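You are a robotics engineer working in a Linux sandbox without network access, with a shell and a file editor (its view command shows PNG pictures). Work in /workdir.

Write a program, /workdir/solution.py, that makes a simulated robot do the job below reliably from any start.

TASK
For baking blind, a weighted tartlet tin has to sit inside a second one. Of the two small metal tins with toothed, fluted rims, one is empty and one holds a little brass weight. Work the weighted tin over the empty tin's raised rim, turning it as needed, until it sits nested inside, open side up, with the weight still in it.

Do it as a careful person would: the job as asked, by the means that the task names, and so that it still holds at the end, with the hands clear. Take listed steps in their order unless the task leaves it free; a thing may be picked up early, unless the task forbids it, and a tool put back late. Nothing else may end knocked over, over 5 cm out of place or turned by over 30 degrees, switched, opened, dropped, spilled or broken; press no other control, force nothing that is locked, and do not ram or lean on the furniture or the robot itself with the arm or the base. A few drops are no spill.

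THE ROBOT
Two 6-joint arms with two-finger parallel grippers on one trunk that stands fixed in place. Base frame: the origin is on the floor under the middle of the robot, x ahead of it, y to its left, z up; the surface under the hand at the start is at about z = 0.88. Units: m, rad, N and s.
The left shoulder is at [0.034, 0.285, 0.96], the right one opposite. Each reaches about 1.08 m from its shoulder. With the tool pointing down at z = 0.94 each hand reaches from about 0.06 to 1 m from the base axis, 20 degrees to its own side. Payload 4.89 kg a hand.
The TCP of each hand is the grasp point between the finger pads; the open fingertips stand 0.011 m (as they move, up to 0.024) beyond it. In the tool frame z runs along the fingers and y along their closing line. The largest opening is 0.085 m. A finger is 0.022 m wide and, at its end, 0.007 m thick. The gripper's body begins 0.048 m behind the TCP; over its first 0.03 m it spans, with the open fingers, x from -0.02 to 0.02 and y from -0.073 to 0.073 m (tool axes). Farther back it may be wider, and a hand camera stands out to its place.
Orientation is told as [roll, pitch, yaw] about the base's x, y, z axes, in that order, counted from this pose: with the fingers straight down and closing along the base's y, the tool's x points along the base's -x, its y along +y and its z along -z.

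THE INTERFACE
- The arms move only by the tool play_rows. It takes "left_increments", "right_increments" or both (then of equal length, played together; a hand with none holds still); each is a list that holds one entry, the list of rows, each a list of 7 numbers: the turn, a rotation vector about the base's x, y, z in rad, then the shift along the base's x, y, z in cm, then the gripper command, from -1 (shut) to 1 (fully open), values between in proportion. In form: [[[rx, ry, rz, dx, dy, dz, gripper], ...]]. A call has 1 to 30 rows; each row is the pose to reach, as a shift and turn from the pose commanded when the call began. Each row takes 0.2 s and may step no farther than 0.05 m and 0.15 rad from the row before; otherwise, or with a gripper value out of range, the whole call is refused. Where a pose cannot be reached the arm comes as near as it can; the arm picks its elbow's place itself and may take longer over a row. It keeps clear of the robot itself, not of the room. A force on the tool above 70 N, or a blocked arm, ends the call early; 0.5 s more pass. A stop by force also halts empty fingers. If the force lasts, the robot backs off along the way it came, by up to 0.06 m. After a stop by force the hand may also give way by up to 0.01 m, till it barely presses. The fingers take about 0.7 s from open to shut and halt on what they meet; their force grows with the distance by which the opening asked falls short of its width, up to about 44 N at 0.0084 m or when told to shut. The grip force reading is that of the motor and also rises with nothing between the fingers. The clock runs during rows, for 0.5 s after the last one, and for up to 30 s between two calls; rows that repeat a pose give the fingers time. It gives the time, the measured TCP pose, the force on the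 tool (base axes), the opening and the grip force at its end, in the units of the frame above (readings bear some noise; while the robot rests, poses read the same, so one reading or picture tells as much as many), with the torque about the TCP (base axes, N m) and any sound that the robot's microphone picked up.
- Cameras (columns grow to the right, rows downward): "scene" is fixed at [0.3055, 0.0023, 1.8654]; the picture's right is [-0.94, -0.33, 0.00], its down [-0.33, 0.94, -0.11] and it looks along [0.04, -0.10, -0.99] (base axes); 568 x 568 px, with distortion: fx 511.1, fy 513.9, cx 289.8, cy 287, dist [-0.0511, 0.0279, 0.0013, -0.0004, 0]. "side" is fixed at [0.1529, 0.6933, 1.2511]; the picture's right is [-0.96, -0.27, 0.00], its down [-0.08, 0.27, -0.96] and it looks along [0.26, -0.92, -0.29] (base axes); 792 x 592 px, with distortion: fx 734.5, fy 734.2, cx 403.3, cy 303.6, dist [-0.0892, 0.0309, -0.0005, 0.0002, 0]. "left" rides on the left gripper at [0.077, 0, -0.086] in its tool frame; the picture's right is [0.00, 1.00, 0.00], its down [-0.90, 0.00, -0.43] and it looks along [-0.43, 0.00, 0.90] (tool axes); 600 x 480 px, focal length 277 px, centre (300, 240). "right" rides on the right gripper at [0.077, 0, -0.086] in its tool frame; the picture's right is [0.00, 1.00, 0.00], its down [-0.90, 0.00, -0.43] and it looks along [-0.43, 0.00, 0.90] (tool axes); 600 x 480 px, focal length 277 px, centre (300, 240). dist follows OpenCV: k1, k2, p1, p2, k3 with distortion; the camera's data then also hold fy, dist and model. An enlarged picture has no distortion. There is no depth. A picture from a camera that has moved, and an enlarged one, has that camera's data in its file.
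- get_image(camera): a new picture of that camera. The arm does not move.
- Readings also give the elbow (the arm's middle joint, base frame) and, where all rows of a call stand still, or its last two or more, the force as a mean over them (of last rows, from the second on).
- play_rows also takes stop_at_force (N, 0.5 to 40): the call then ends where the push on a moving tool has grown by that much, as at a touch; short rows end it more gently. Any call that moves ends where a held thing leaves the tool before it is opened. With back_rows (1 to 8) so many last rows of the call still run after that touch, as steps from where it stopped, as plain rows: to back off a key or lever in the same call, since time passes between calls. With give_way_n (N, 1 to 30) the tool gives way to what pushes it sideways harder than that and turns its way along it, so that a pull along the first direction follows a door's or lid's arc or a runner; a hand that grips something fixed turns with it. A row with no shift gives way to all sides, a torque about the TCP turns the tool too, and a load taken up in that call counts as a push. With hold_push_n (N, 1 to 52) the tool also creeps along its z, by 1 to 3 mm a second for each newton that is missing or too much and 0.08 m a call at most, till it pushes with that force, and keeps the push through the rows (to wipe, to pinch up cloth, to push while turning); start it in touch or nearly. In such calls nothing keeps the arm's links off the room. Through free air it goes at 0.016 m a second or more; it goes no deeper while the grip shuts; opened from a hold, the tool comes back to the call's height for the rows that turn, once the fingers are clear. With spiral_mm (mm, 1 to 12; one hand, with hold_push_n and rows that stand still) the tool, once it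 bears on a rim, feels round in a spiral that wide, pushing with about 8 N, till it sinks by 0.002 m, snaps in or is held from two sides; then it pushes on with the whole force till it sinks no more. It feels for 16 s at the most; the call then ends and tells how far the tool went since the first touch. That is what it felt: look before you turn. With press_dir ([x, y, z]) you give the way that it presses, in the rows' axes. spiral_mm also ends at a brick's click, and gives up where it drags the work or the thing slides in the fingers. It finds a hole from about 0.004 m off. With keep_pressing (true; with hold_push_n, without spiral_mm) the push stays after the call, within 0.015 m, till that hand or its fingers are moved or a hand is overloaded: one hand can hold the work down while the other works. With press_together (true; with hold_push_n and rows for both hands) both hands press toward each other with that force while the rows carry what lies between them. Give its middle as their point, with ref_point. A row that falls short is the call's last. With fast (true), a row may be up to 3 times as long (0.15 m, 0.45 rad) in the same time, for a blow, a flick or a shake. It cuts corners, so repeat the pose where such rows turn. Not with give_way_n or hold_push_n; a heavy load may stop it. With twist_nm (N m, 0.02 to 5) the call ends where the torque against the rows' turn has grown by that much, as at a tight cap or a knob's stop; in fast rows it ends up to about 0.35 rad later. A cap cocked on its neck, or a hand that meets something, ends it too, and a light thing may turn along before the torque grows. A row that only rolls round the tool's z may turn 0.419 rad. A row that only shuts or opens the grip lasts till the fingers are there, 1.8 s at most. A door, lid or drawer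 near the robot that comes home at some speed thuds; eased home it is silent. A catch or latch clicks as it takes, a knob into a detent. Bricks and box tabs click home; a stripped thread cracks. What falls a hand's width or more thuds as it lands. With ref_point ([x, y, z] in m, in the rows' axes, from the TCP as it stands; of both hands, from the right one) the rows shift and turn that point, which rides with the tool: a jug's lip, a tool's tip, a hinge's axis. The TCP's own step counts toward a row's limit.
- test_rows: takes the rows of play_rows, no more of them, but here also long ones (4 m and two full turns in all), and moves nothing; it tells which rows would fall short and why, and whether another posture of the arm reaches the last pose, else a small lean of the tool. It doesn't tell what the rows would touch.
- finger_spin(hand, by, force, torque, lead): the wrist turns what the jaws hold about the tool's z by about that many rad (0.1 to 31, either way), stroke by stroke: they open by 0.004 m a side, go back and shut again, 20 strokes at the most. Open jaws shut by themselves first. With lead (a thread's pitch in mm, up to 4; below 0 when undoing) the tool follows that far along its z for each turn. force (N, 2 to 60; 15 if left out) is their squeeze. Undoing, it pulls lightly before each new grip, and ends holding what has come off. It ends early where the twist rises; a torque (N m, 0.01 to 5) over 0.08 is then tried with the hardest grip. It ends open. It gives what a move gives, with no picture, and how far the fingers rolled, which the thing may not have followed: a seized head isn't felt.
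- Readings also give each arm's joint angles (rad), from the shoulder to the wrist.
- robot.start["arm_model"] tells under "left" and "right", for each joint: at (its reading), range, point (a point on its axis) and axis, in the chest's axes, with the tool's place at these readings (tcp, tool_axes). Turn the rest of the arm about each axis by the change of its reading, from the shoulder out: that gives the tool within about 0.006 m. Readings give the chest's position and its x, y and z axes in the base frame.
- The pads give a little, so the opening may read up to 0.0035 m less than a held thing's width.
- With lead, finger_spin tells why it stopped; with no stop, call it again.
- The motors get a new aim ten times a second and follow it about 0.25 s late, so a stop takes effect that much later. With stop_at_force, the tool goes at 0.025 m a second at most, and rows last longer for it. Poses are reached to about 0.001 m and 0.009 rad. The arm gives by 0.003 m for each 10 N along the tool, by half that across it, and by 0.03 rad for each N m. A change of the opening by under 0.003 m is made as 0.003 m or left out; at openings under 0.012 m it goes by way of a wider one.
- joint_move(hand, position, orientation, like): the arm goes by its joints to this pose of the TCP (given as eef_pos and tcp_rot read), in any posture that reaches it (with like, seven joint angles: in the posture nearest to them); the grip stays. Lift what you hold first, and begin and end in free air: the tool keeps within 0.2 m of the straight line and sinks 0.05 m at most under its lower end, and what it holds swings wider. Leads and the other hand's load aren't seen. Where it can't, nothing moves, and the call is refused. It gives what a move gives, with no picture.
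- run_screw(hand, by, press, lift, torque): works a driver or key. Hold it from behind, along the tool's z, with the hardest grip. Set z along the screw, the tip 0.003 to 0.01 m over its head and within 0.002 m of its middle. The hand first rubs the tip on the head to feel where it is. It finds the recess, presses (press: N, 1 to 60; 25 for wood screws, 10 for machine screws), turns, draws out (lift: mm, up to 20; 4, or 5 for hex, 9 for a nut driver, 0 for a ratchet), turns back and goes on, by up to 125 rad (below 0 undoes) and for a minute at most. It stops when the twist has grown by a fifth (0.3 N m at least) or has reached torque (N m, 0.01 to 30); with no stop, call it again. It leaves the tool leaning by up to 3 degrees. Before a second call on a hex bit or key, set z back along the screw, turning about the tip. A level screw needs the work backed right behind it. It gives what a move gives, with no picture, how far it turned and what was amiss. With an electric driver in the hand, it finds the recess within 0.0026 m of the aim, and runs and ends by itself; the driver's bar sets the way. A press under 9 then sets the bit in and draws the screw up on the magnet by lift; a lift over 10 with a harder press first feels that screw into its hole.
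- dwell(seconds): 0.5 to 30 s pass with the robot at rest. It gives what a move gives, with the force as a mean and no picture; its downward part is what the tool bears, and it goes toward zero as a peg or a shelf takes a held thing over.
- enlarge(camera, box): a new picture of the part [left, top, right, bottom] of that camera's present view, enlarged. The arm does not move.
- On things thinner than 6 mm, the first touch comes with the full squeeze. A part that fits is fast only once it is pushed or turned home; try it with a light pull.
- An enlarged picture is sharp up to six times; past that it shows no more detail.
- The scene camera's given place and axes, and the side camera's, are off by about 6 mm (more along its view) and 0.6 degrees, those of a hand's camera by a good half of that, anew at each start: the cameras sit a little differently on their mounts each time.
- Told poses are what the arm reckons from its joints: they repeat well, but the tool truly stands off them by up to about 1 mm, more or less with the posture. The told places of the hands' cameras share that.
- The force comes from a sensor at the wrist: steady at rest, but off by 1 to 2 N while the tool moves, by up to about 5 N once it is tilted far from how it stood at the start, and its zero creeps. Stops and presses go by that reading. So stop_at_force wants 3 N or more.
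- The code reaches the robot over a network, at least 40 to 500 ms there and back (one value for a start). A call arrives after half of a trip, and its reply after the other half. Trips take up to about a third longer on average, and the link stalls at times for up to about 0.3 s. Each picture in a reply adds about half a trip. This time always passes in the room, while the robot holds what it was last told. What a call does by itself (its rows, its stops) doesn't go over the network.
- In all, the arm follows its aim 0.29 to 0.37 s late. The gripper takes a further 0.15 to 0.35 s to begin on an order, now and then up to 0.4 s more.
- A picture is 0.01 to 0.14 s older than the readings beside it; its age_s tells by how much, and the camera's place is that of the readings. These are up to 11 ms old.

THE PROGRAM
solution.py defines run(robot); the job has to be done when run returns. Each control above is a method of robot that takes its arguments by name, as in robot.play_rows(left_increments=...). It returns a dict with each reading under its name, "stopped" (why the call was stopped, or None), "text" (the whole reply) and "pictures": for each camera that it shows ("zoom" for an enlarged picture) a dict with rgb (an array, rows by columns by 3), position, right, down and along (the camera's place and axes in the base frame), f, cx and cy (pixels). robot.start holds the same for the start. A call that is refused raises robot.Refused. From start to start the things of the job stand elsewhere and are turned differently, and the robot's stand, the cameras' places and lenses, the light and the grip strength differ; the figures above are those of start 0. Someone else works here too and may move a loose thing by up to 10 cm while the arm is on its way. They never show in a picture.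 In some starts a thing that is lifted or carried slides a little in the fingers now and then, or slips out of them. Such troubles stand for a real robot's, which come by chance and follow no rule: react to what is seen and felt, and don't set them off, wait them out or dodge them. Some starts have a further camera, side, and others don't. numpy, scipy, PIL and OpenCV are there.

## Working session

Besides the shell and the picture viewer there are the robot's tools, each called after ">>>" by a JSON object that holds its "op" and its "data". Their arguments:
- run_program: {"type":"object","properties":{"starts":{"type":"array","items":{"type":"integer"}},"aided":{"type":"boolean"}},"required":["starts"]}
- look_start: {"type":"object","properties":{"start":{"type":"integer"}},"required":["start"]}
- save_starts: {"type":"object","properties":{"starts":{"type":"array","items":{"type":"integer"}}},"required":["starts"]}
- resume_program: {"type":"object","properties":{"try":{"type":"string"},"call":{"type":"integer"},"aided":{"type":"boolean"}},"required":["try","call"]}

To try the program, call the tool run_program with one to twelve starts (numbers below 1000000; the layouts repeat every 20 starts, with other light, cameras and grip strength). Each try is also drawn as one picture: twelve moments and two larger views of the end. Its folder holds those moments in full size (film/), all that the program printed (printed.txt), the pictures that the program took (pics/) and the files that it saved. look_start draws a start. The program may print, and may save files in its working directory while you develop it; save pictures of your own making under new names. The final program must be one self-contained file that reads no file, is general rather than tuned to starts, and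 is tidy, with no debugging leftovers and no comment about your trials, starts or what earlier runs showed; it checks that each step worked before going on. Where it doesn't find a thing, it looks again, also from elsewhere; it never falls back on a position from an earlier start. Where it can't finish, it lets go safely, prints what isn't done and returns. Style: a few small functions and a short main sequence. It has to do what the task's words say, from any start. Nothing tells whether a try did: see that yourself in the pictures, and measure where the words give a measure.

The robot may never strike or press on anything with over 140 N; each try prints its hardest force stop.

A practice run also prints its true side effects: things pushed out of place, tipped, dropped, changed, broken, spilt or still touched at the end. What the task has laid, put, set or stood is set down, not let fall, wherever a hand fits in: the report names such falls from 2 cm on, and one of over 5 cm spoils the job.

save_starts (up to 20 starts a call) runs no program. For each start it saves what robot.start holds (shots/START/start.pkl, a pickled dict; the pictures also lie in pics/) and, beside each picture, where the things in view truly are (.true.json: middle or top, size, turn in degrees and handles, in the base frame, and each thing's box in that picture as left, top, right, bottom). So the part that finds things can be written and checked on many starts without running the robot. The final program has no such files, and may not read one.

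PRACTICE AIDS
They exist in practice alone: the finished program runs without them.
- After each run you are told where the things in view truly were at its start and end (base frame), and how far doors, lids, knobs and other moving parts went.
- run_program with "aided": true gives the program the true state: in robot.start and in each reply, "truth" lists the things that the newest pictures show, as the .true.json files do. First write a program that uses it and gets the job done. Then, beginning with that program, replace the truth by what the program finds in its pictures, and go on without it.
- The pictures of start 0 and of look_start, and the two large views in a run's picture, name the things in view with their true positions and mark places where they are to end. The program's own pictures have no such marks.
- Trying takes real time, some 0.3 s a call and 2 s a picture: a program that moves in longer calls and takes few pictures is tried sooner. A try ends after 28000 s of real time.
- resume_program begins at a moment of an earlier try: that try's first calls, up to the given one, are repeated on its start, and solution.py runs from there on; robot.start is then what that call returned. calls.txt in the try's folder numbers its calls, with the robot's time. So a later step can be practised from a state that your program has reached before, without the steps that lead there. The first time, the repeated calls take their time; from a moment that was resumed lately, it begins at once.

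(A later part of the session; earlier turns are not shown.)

View /workdir/v/scenes0.png

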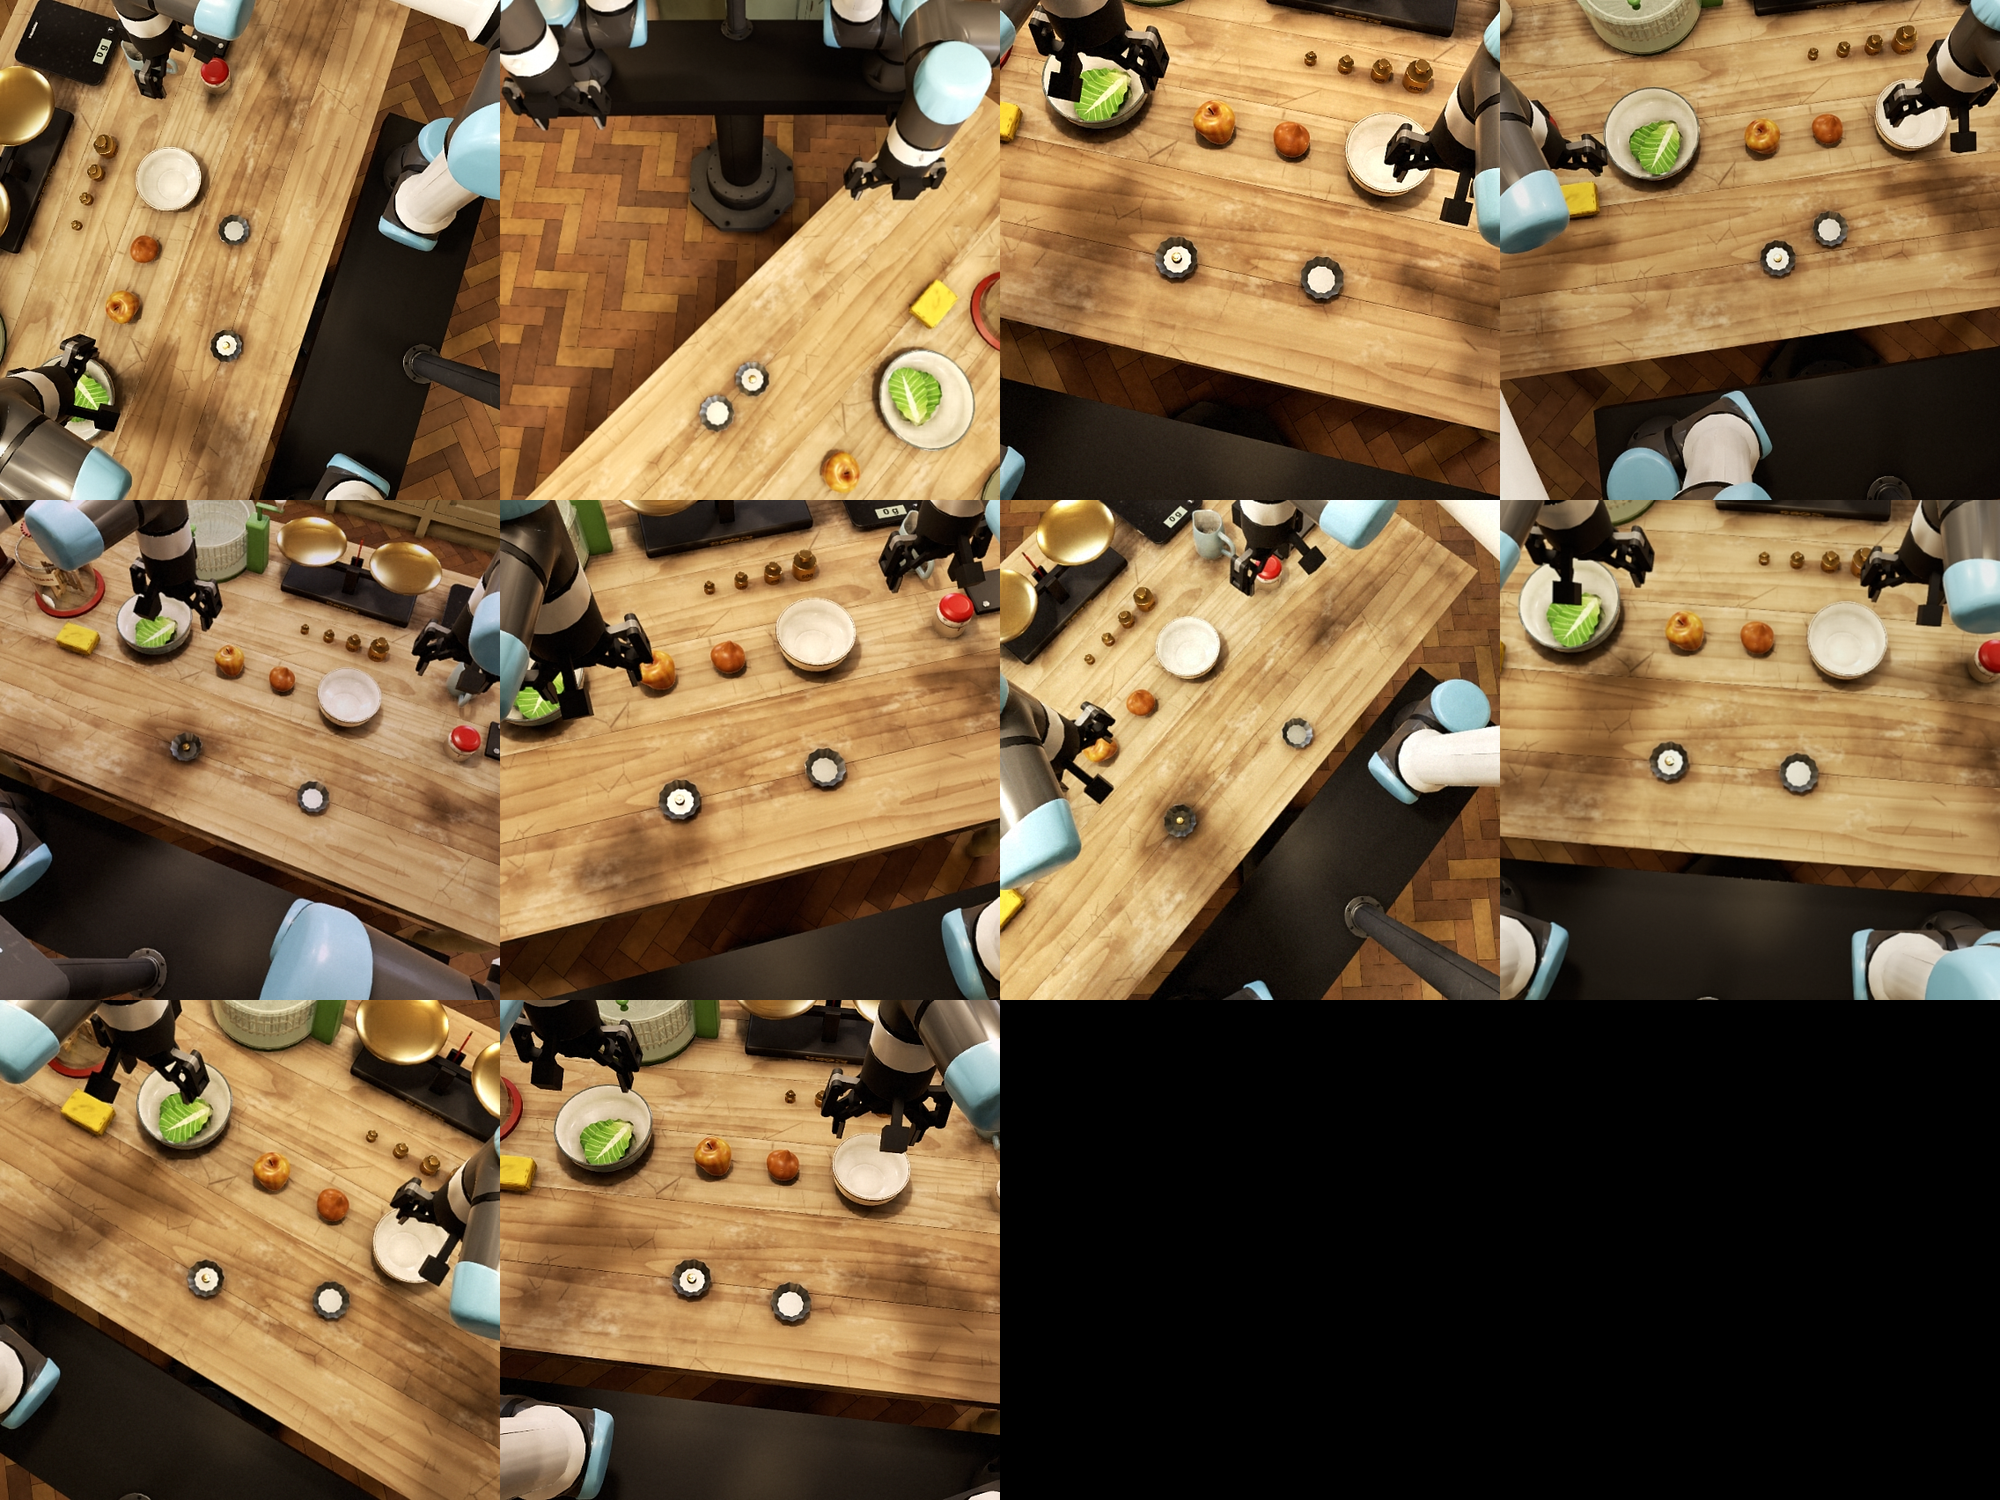

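View /workdir/v/scenes1.png

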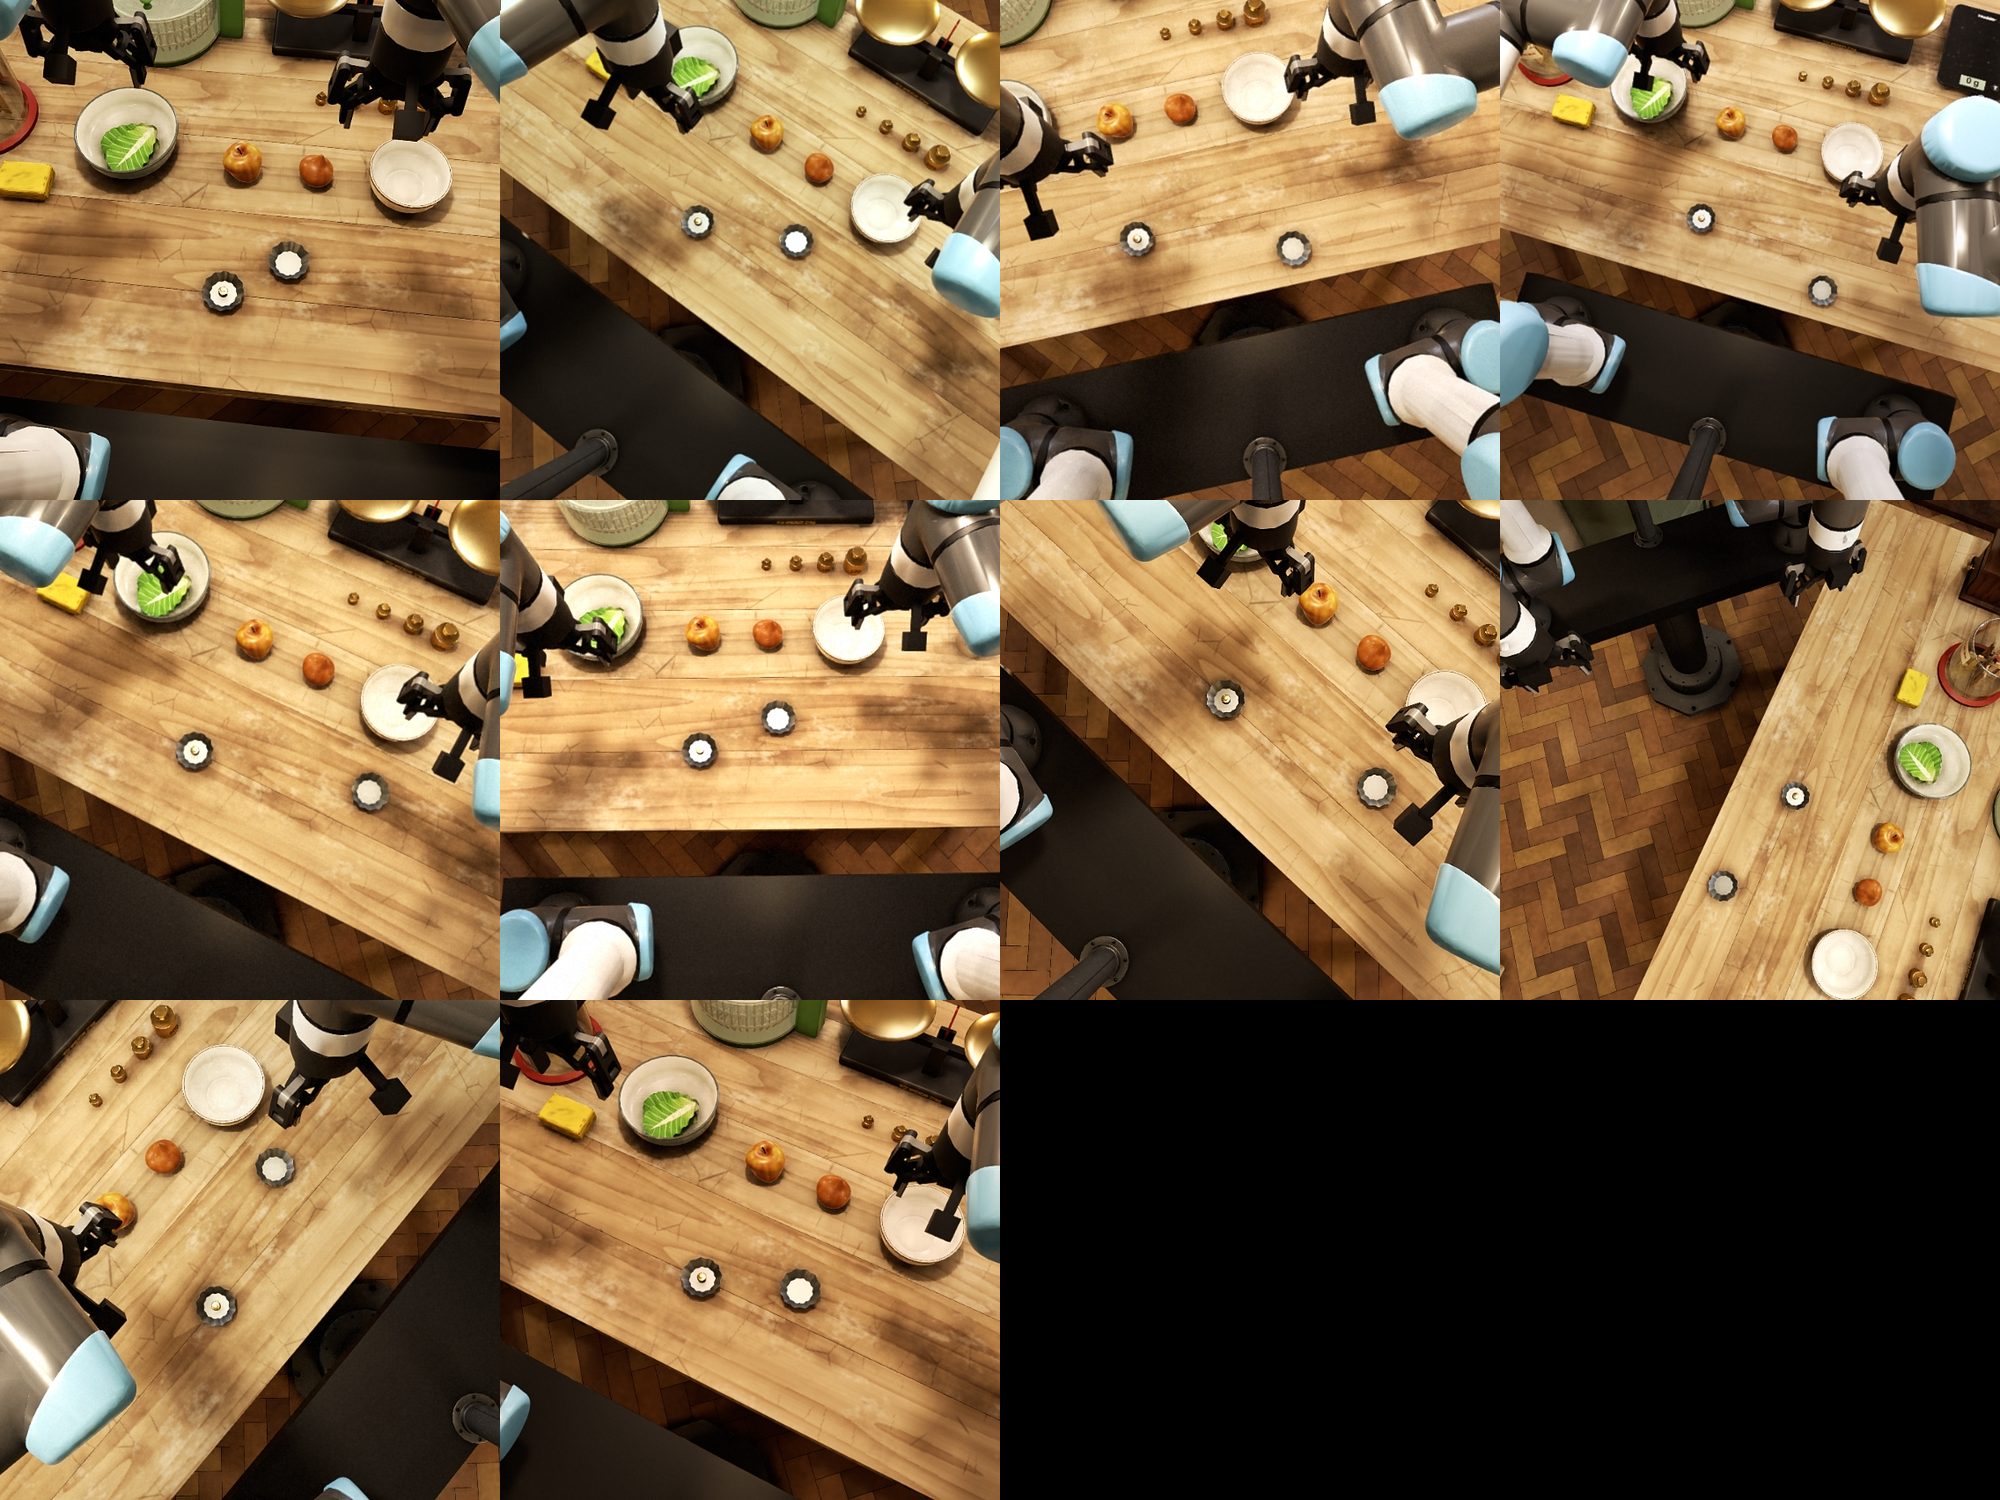

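```bash
cd /workdir; cat > solution.py <<'E'
import numpy as np, cv2, pickle
from scipy.spatial.transform import Rotation as R

def proj(c, P):
    P=np.atleast_2d(P)-c['position']
    z=P@c['along']; x=P@c['right']/z; y=P@c['down']/z
    if 'dist' in c:
        k1,k2,p1,p2,k3=c['dist']; r=x*x+y*y; g=1+k1*r+k2*r*r+k3*r**3
        x,y=x*g+2*p1*x*y+p2*(r+2*x*x), y*g+p1*(r+2*y*y)+2*p2*x*y
    return np.stack([c['cx']+c['f']*x,c['cy']+c.get('fy',c['f'])*y],-1)

class Arm:
    def __init__(s,robot,hand):
        s.r=robot; s.h=hand; s.p=np.array(robot.start[hand+'_eef_pos']); s.R=R.from_euler('xyz',robot.start[hand+'_tcp_rot']); s.g=1
    def go(s,p,rot=None,g=None,step=0.04,**k):
        rot=s.R if rot is None else rot
        g=s.g if g is None else g
        d=np.array(p)-s.p; w=(rot*s.R.inv()).as_rotvec()
        n=int(max(1,np.ceil(np.linalg.norm(d)/step),np.ceil(np.linalg.norm(w)/0.12)))
        rows=[[*(w*i/n),*(d*100*i/n),g] for i in range(1,n+1)]
        o=s.r.play_rows(**{s.h+'_increments':[[[float(x) for x in r] for r in rows]]},**k)
        s.p=np.array(p,float); s.R=rot; s.g=g
        print(o['text'], list(o['pictures']), [k for k in o])
        return o

def run(robot):
    T=robot.start['truth']
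    print(T)
    T=T['things'] if isinstance(T,dict) else T
    tins=[t for t in T if 'tartlet' in t['name']]
    for t in tins:
        for cam,h in (('side',50),('scene',40)):
            u,v=proj(robot.start['pictures'][cam],np.array(t['centre']))[0]
            o=robot.enlarge(camera=cam,box=[int(u-h),int(v-h),int(u+h),int(v+h)])
            print(o['text'],{k:(v if k!='rgb' else v.shape) for k,v in o['pictures']['zoom'].items()})
    a=Arm(robot,'left')
    for t in tins:
        c=np.array(t['centre'])
        for off,rot in (((0.04,0,0.12),R.identity()),((0.0,0,0.05),R.identity()),((0.032,0,0.05),R.from_euler('y',0.444))):
            a.go(c+off,rot)
            o=robot.get_image(camera='left')
            cam=o['pictures']['left']
            u,v=proj(cam,c)[0]; h=80
            o=robot.enlarge(camera='left',box=[int(u-h),max(0,int(v-h)),int(u+h),int(v+h)])
            print(o['text'],{k:(v if k!='rgb' else v.shape) for k,v in o['pictures']['zoom'].items()})
        a.go(c+(0,0,0.12),R.identity())
E
```

```text
(no output)
```

>>> {"op": "run_program", "data": {"starts": [0], "aided": true}}

```text
start 0: the program ran to its end; ended at 17 s after 24 calls; force stops 0; side effects: none; picture: runs/002_start0/film.png
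truly, at the start (base frame, m): fluted tartlet tin middle [0.35, 0.1, 0.889], turned 120.0 degrees; fluted tartlet tin middle [0.417, -0.137, 0.889], turned -121.0 degrees; dial middle [0.57, -0.45, 0.928], turned to 0.0 degrees (shut 0.0, open 355.0); kitchen timer middle [0.57, -0.45, 0.897], turned -90.0 degrees; rice jug middle [0.708, -0.43, 0.925], turned -180.0 degrees; pudding basin middle [0.58, -0.19, 0.908], turned 90.0 degrees; lettuce leaf middle [0.588, 0.29, 0.912], turned 145.0 degrees; apple middle [0.583, 0.094, 0.909], turned 91.0 degrees; five hundred gram weight middle [0.75, -0.22, 0.906], turned -90.0 degrees; lettuce leaf middle [0.608, 0.3, 0.905], turned 120.0 degrees; salad bowl middle [0.61, 0.3, 0.91], turned 90.0 degrees; lettuce leaf middle [0.61, 0.3, 0.893], turned 90.0 degrees; two hundred gram weight middle [0.75, -0.158, 0.899], turned -90.0 degrees; twenty gram weight middle [0.35, 0.1, 0.893], turned 90.0 degrees; onion middle [0.586, -0.034, 0.91], turned 90.0 degrees; right balance pan middle [0.91, -0.215, 0.999], turned to -0.0 degrees (shut -12.0, open 12.0)
truly, at the end (base frame, m): fluted tartlet tin middle [0.35, 0.1, 0.889], turned 120.0 degrees; fluted tartlet tin middle [0.417, -0.137, 0.889], turned -121.0 degrees; pudding basin middle [0.58, -0.19, 0.908], turned 90.0 degrees; onion middle [0.586, -0.034, 0.91], turned 90.0 degrees; dial middle [0.57, -0.45, 0.928], turned to 0.0 degrees (shut 0.0, open 355.0); kitchen timer middle [0.57, -0.45, 0.897], turned -90.0 degrees; rice jug middle [0.708, -0.43, 0.925], turned -180.0 degrees; twenty gram weight middle [0.35, 0.1, 0.893], turned 90.0 degrees; five hundred gram weight middle [0.75, -0.22, 0.906], turned -90.0 degrees; apple middle [0.583, 0.094, 0.909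], turned 91.0 degrees; two hundred gram weight middle [0.75, -0.158, 0.899], turned -90.0 degrees; hundred gram weight middle [0.75, -0.096, 0.895], turned -90.0 degrees; right balance pan middle [0.91, -0.215, 0.999], turned to -0.0 degrees (shut -12.0, open 12.0); fifty gram weight middle [0.75, -0.034, 0.892], turned -90.0 degrees; kitchen scale tare button middle [0.844, -0.485, 0.899], slid to -0.0 (shut 0.0, open 0.002); nutcracker lever middle [0.62, -0.75, 1.122], turned to -95.0 degrees (shut -95.0, open 3.0)
truly, parts that move: dial turns from 0 (shut) to 355 (open) degrees: 0 at the start, 0 to 0 on the way, 0 at the end; right balance pan turns from -12 (shut) to 12 (open) degrees: -0 at the start, -0 to -0 on the way, -0 at the end; kitchen scale tare button slides from 0 (shut) to 2 (open) mm: -0 at the start, -0 to -0 on the way, -0 at the end; nutcracker lever turns from -95 (shut) to 3 (open) degrees: -95 at the start, -95 to -95 on the way, -95 at the end
ap: 0.0853
left_grip_force: 0.1
left_joint angles: [0.665, 0.66, 0.0, 1.178, 1.477, 1.304, 0.613]
left_elbow: [0.2612, 0.254, 1.2961]
right_eef_pos: [0.5923, -0.335, 1.1246]
right_tcp_rot: [-0.002, 0.0, 0.0]
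right_force: [0.2, 0.0, -0.1]
right_ft_torque: [0.0, 0.01, 0.0]
right_finger_gap: 0.0853
right_grip_force: 0.0
right_joint angles: [-0.093, 0.072, 0.0, 1.543, 1.614, 1.573, -0.093]
right_elbow: [0.091, -0.416, 1.3839]
left joints allow a turn about the tool's z of: [3.665, -2.443]
chest position: [0.0, 0.0001, 0.9601]
chest axes: [[1.0, 0.0, 0.0], [0.0, 1.0, 0.0], [0.0, 0.0, 1.0]] [] ['stopped', 'text', 'time_s', 'left_eef_pos', 'left_tcp_rot', 'left_force', 'left_ft_torque', 'left_finger_gap', 'left_grip_force', 'left_joint angles', 'left_elbow', 'right_eef_pos', 'right_tcp_rot', 'right_force', 'right_ft_torque', 'right_finger_gap', 'right_grip_force', 'right_joint angles', 'right_elbow', "left joints allow a turn about the tool's z of", 'chest position', 'chest axes', 'truth', 'pictures']
3.00 times; it has an f, cx and cy of its own {'position': array([ 0.4171, -0.1373,  1.0509]), 'right': array([4.6e-03, 1.0e+00, 9.0e-04]), 'down': array([ 1.0e+00, -4.6e-03, -7.0e-04]), 'along': array([-7.e-04,  9.e-04, -1.e+00]), 'f': 832.0, 'cx': 300.0, 'cy': 243.0, 'age_s': 0.047, 'rgb': (480, 600, 3)}
time_s: 16.9
left_eef_pos: [0.4173, -0.1368, 1.0092]
left_tcp_rot: [0.001, 0.0, -0.002]
left_force: [0.1, 0.3, 0.3]
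left_ft_torque: [-0.02, 0.01, 0.03]
left_finger_gap: 0.0853
left_grip_force: 0.0
left_joint angles: [0.796, 0.408, 0.0, 1.417, 1.824, 1.571, 0.794]
left_elbow: [0.1731, 0.2941, 1.35]
right_eef_pos: [0.5923, -0.3349, 1.1245]
right_tcp_rot: [0.0, 0.0, 0.0]
right_force: [0.3, 0.3, 0.2]
right_ft_torque: [-0.05, 0.03, -0.02]
right_finger_gap: 0.0853
right_grip_force: 0.1
right_joint angles: [-0.093, 0.072, 0.0, 1.543, 1.614, 1.571, -0.093]
right_elbow: [0.091, -0.416, 1.3839]
left joints allow a turn about the tool's z of: [3.84, -2.269]
chest position: [0.0, 0.0002, 0.9601]
chest axes: [[1.0, 0.0, 0.0], [0.0, 1.0, -0.0001], [0.0, 0.0001, 1.0]] [] ['stopped', 'text', 'time_s', 'left_eef_pos', 'left_tcp_rot', 'left_force', 'left_ft_torque', 'left_finger_gap', 'left_grip_force', 'left_joint angles', 'left_elbow', 'right_eef_pos', 'right_tcp_rot', 'right_force', 'right_ft_torque', 'right_finger_gap', 'right_grip_force', 'right_joint angles', 'right_elbow', "left joints allow a turn about the tool's z of", 'chest position', 'chest axes', 'truth', 'pictures']
```

```bash
cd /workdir; ls runs/002_start0 runs/002_start0/pics runs/002_start0/film; cat runs/002_start0/calls.txt | cut -c1-200; grep times runs/002_start0/printed.txt | cut -c1-400
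cat > mont.py <<'E'
import sys
from PIL import Image, ImageDraw
out=sys.argv[1]; n=int(sys.argv[2]); w=int(sys.argv[3]); fs=sys.argv[4:]
ims=[Image.open(f).convert('RGB') for f in fs]
ims=[i.resize((w,int(i.height*w/i.width)),Image.LANCZOS) for i in ims]
h=max(i.height for i in ims)
W=Image.new('RGB',(w*n,h*((len(ims)+n-1)//n)))
for k,i in enumerate(ims):
    ImageDraw.Draw(i).text((3,3),fs[k].replace('runs/','').replace('/pics',''),fill=(0,255,0))
    W.paste(i,(k%n*w,k//n*h))
W.save(out)
E
python3 mont.py v/m.png 4 480 $(ls runs/002_start0/pics/*.png | grep -v 000_)
```

```text
runs/002_start0:
calls.txt
film
film.png
pics
printed.txt
solution.py

runs/002_start0/film:
00_0s.png
01_0s.png
02_5s.png
03_5s.png
04_5s.png
05_11s.png
06_11s.png
07_17s.png
08_17s.png
09_17s.png
10_17s.png
11_17s.png

runs/002_start0/pics:
000_left.json
000_left.png
000_right.json
000_right.png
000_scene.json
000_scene.png
000_side.json
000_side.png
001_zoom.json
001_zoom.png
002_zoom.json
002_zoom.png
003_zoom.json
003_zoom.png
004_zoom.json
004_zoom.png
006_left.json
006_left.png
007_zoom.json
007_zoom.png
009_left.json
009_left.png
010_zoom.json
010_zoom.png
013_left.json
013_left.png
014_zoom.json
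014_zoom.png
018_left.json
018_left.png
019_zoom.json
019_zoom.png
021_left.json
021_left.png
022_zoom.json
022_zoom.png
024_left.json
024_left.png
025_zoom.json
025_zoom.png
1 0.1 s enlarge
2 0.4 s enlarge
3 0.6 s enlarge
4 0.9 s enlarge
5 2.9 s play_rows
6 3.0 s get_image
7 3.3 s enlarge
8 4.7 s play_rows
9 4.9 s get_image
10 5.1 s enlarge
11 6.7 s play_rows
12 6.9 s get_image
13 7.1 s enlarge
14 8.8 s play_rows
15 11.1 s play_rows
16 11.2 s get_image
17 11.4 s enlarge
18 12.9 s play_rows
19 13.0 s get_image
20 13.2 s enlarge
21 14.9 s play_rows
22 15.1 s get_image
23 15.3 s enlarge
24 16.9 s play_rows
5.77 times; it has an f, cx and cy of its own {'position': array([0.1529, 0.6933, 1.2511]), 'right': array([-0.9615, -0.2749,  0.    ]), 'down': array([-0.0785,  0.2744, -0.9584]), 'along': array([ 0.2635, -0.9215, -0.2854]), 'f': 4238.2, 'cx': 560.8, 'cy': -726.2, 'age_s': 0.109, 'rgb': (588, 792, 3)}
7.07 times; it has an f, cx and cy of its own {'position': array([0.3055, 0.0023, 1.8654]), 'right': array([-0.944, -0.33 ,  0.   ]), 'down': array([-0.328 ,  0.9383, -0.1096]), 'along': array([ 0.0362, -0.1034, -0.994 ]), 'f': 3612.6, 'cx': 566.1, 'cy': -406.6, 'age_s': 0.073, 'rgb': (568, 568, 3)}
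5.84 times; it has an f, cx and cy of its own {'position': array([0.1529, 0.6933, 1.2511]), 'right': array([-0.9615, -0.2749,  0.    ]), 'down': array([-0.0785,  0.2744, -0.9584]), 'along': array([ 0.2635, -0.9215, -0.2854]), 'f': 4292.4, 'cx': 515.1, 'cy': -154.4, 'age_s': 0.046, 'rgb': (588, 792, 3)}
7.08 times; it has an f, cx and cy of its own {'position': array([0.3055, 0.0023, 1.8654]), 'right': array([-0.944, -0.33 ,  0.   ]), 'down': array([-0.328 ,  0.9383, -0.1096]), 'along': array([ 0.0362, -0.1034, -0.994 ]), 'f': 3620.2, 'cx': 502.5, 'cy': 509.9, 'age_s': 0.066, 'rgb': (568, 568, 3)}
3.00 times; it has an f, cx and cy of its own {'position': array([0.3131, 0.0997, 1.0959]), 'right': array([1.1e-03, 1.0e+00, 1.0e-04]), 'down': array([ 0.9027, -0.001 ,  0.4301]), 'along': array([ 4.301e-01, -4.000e-04, -9.027e-01]), 'f': 832.0, 'cx': 300.0, 'cy': 471.0, 'age_s': 0.03, 'rgb': (480, 600, 3)}
3.00 times; it has an f, cx and cy of its own {'position': array([0.2729, 0.0997, 1.0264]), 'right': array([1.1e-03, 1.0e+00, 1.0e-04]), 'down': array([ 0.9028, -0.0011,  0.4299]), 'along': array([ 4.299e-01, -3.000e-04, -9.028e-01]), 'f': 832.0, 'cx': 300.0, 'cy': 186.0, 'age_s': 0.031, 'rgb': (480, 600, 3)}
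3.00 times; it has an f, cx and cy of its own {'position': array([0.35  , 0.0997, 1.0514]), 'right': array([2.6e-03, 1.0e+00, 8.0e-04]), 'down': array([ 1.    , -0.0026,  0.002 ]), 'along': array([ 2.e-03,  8.e-04, -1.e+00]), 'f': 832.0, 'cx': 300.0, 'cy': 243.0, 'age_s': 0.052, 'rgb': (480, 600, 3)}
3.00 times; it has an f, cx and cy of its own {'position': array([ 0.3799, -0.1376,  1.0958]), 'right': array([0.0029, 1.    , 0.0021]), 'down': array([ 0.9023, -0.0035,  0.4311]), 'along': array([ 4.311e-01,  7.000e-04, -9.023e-01]), 'f': 832.0, 'cx': 300.0, 'cy': 471.0, 'age_s': 0.028, 'rgb': (480, 600, 3)}
3.00 times; it has an f, cx and cy of its own {'position': array([ 0.3397, -0.1372,  1.026 ]), 'right': array([0.0022, 1.    , 0.002 ]), 'down': array([ 0.9023, -0.0028,  0.431 ]), 'along': array([ 4.310e-01,  9.000e-04, -9.023e-01]), 'f': 832.0, 'cx': 300.0, 'cy': 183.0, 'age_s': 0.05, 'rgb': (480, 600, 3)}
3.00 times; it has an f, cx and cy of its own {'position': array([ 0.4171, -0.1373,  1.0509]), 'right': array([4.6e-03, 1.0e+00, 9.0e-04]), 'down': array([ 1.0e+00, -4.6e-03, -7.0e-04]), 'along': array([-7.e-04,  9.e-04, -1.e+00]), 'f': 832.0, 'cx': 300.0, 'cy': 243.0, 'age_s': 0.047, 'rgb': (480, 600, 3)}
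```

View /workdir/v/m.png

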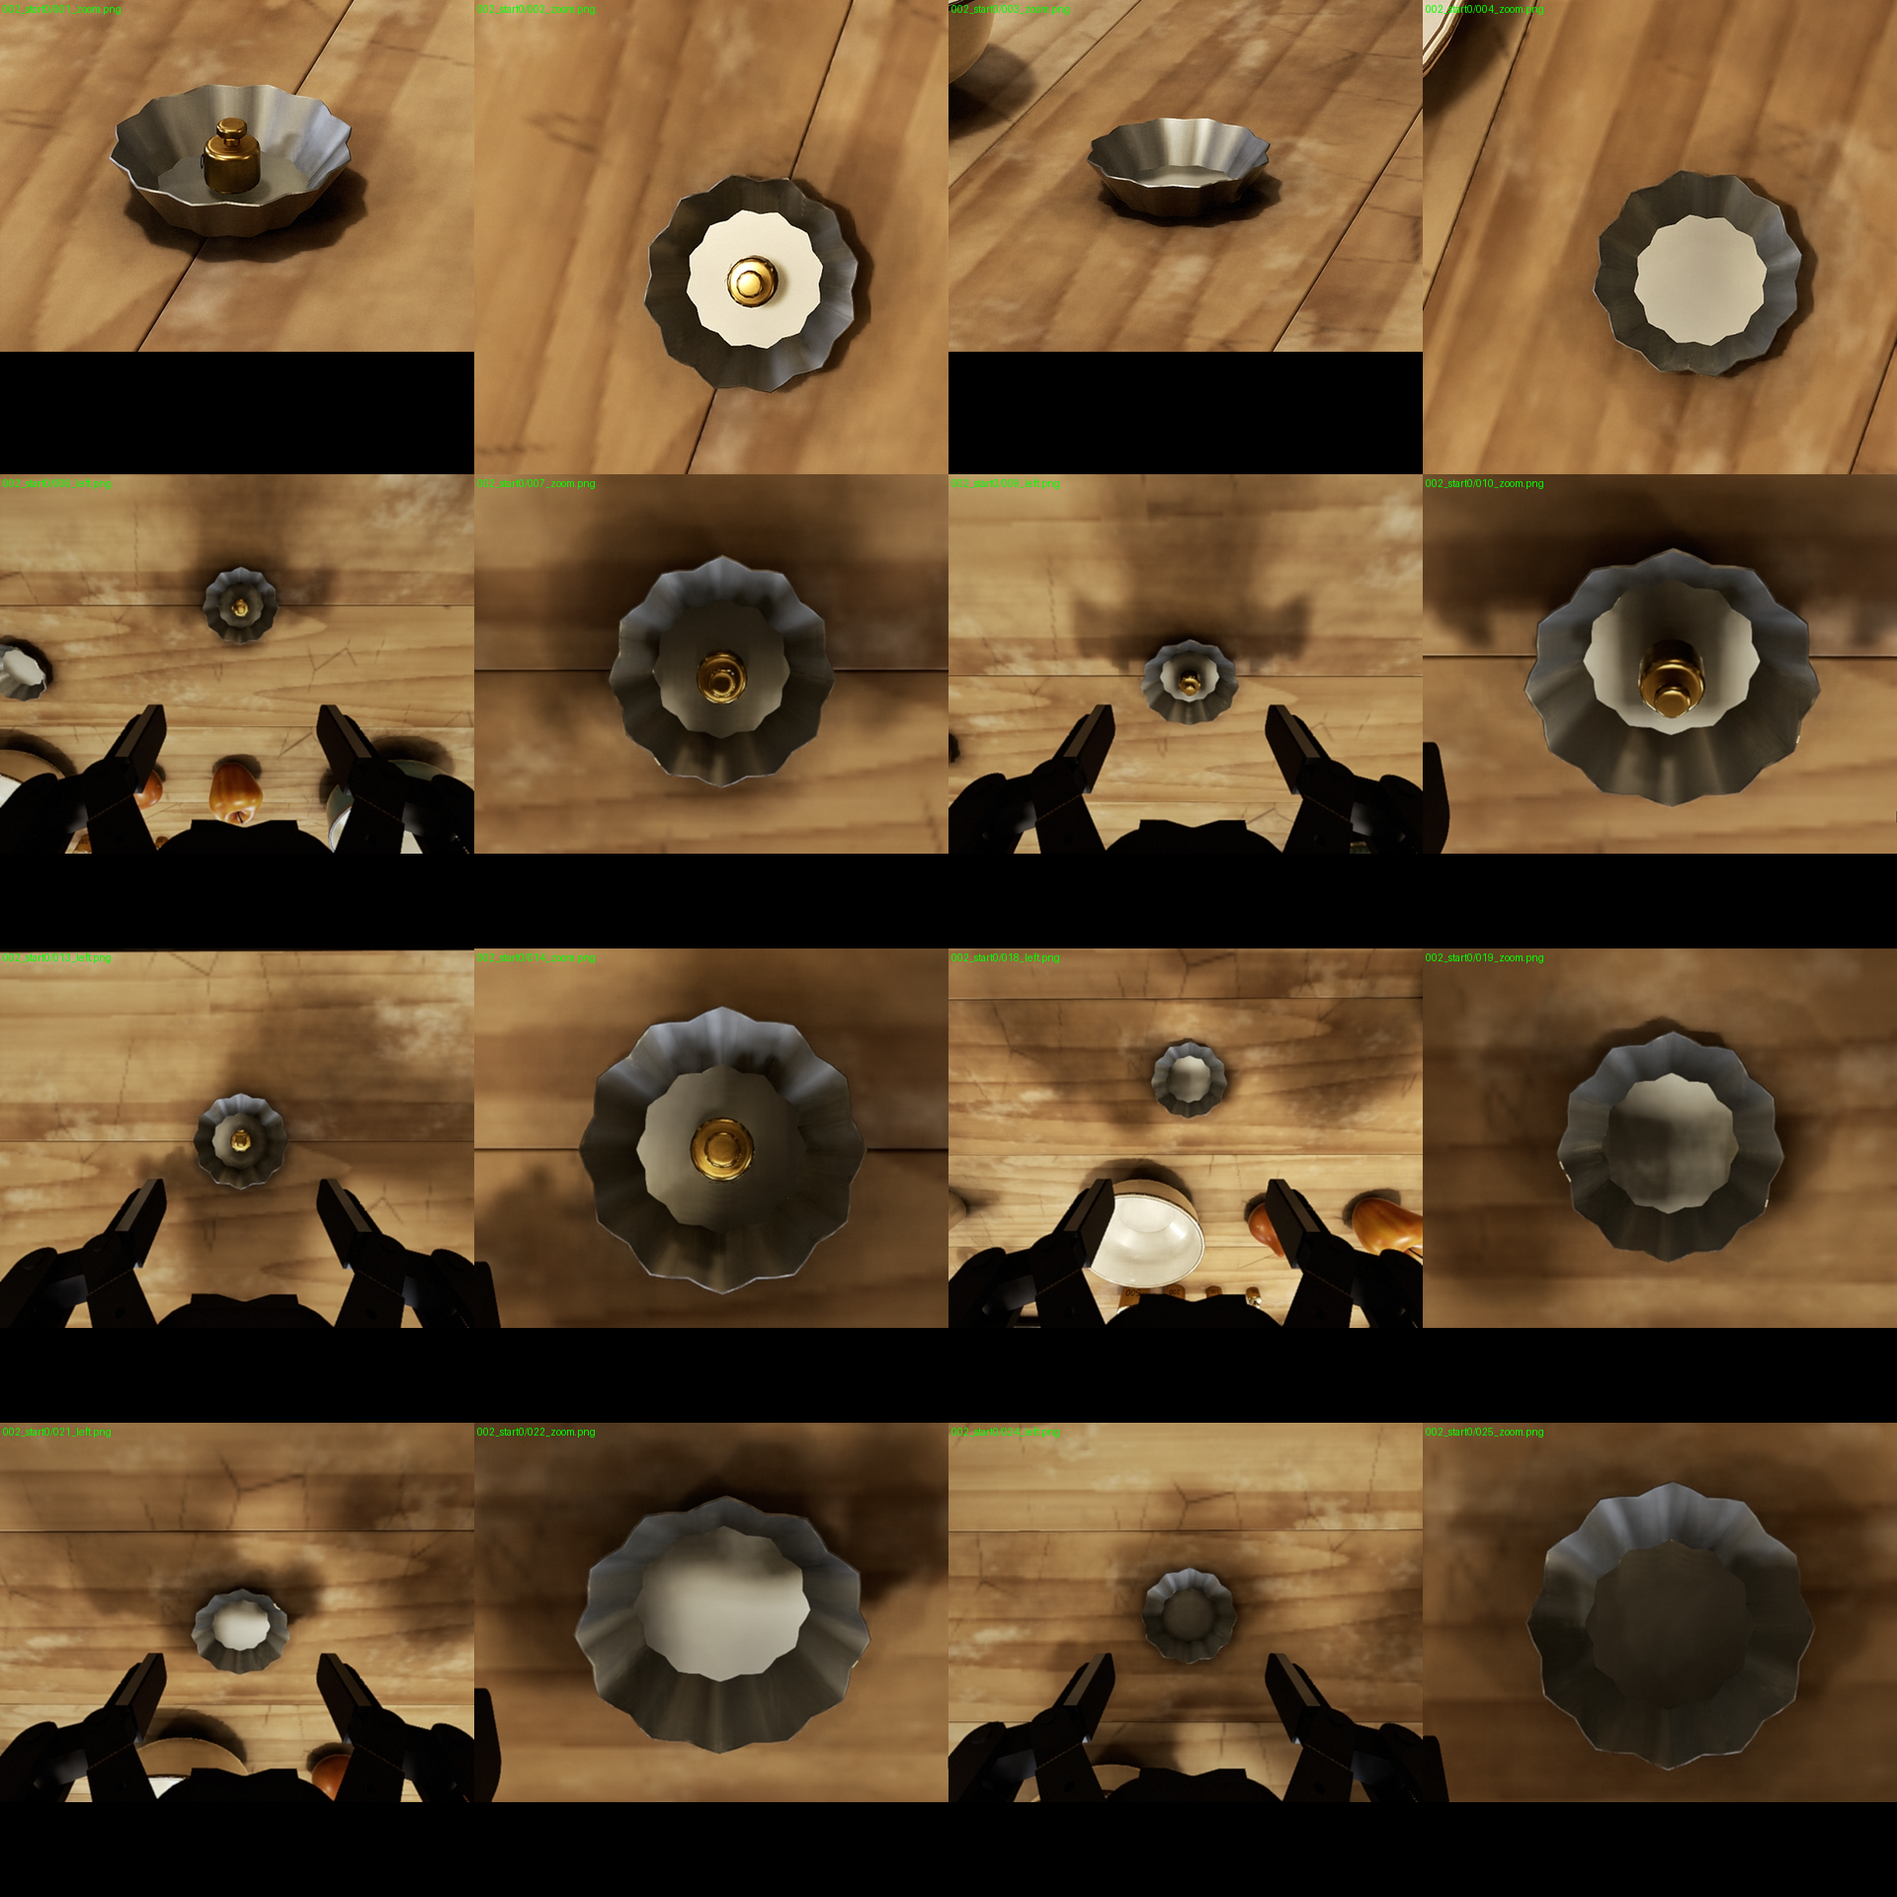

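```bash
cd /workdir; cat > lib0.py <<'E'
import numpy as np, cv2, pickle
from scipy.spatial.transform import Rotation as R

def proj(c, P):
    P=np.atleast_2d(P)-c['position']
    z=P@c['along']; x=P@c['right']/z; y=P@c['down']/z
    if 'dist' in c:
        k1,k2,p1,p2,k3=c['dist']; r=x*x+y*y; g=1+k1*r+k2*r*r+k3*r**3
        x,y=x*g+2*p1*x*y+p2*(r+2*x*x), y*g+p1*(r+2*y*y)+2*p2*x*y
    return np.stack([c['cx']+c['f']*x,c['cy']+c.get('fy',c['f'])*y],-1)
def tr(o):
    T=o['truth']; T=T['things'] if isinstance(T,dict) else T
    return [t for t in T if 'tartlet' in t['name'] or 'twenty' in t['name']]
def show(o): print('     ',[(t['centre'],t['yaw'],t['tilt'],t['foot_top_z']) for t in tr(o)])
def G(w): return w/0.085*2-1
def Z(d): return R.from_euler('z',d,degrees=True)
class Arm:
    def __init__(s,robot,hand):
        s.r=robot; s.h=hand; s.p=np.array(robot.start[hand+'_eef_pos']); s.R=R.from_euler('xyz',robot.start[hand+'_tcp_rot']); s.g=1
    def go(s,p=None,rot=None,g=None,step=0.04,hold=0,tag='',**k):
        p=s.p if p is None else p
        rot=s.R if rot is None else rot
        g=s.g if g is None else g
        d=np.array(p)-s.p; w=(rot*s.R.inv()).as_rotvec()
        n=int(max(1,np.ceil(np.linalg.norm(d)/step),np.ceil(np.linalg.norm(w)/0.12)))
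        rows=[[*(w*i/n),*(d*100*i/n),g] for i in range(1,n+1)]
        rows+=rows[-1:]*hold
        o=s.r.play_rows(**{s.h+'_increments':[[[float(x) for x in r] for r in rows]]},**k)
        s.p=np.array(p,float); s.R=rot; s.g=g
        h=s.h
        if o['stopped']:
            s.p=np.array(o[h+'_eef_pos']); print(o['text'][:300])
        print(tag,o['time_s'],o[h+'_eef_pos'],o[h+'_tcp_rot'],'F',o[h+'_force'],o[h+'_ft_torque'],'gap',o[h+'_finger_gap'],o[h+'_grip_force'],o['stopped'],[ (k,o[k]) for k in o if 'sound' in k or 'heard' in k])
        return o
def zoom(robot,cam,P,h):
    u,v=proj(robot.start['pictures'][cam],np.array(P))[0]
    return robot.enlarge(camera=cam,box=[int(u-h),int(v-h),int(u+h),int(v+h)])
E
cat lib0.py > solution.py; cat >> solution.py <<'E'
def run(robot):
    a=Arm(robot,'left')
    c=np.array(tr(robot.start)[0]['centre'])
    a.go(c+(0,0,0.08))
    for yaw in (0,30,15,45,60,-30):
        a.go([c[0],c[1],0.898+0.0176-0.005],Z(yaw),step=0.02,tag=f'yaw {yaw}')
        for w in (0.070,0.066,0.062,0.058,0.054,0.050):
            o=a.go(g=G(w),tag=f'  w {w}')
            if o['left_grip_force']>15: break
        o=zoom(robot,'side',c,60); show(o)
        o=robot.enlarge(camera='left',box=[180,170,420,362])
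        a.go(g=1)
        o=robot.get_image(camera='left'); show(o)
        c=np.array(tr(o)[0]['centre'])
    a.go(c+(0,0,0.12))
E
```

```text
(no output)
```

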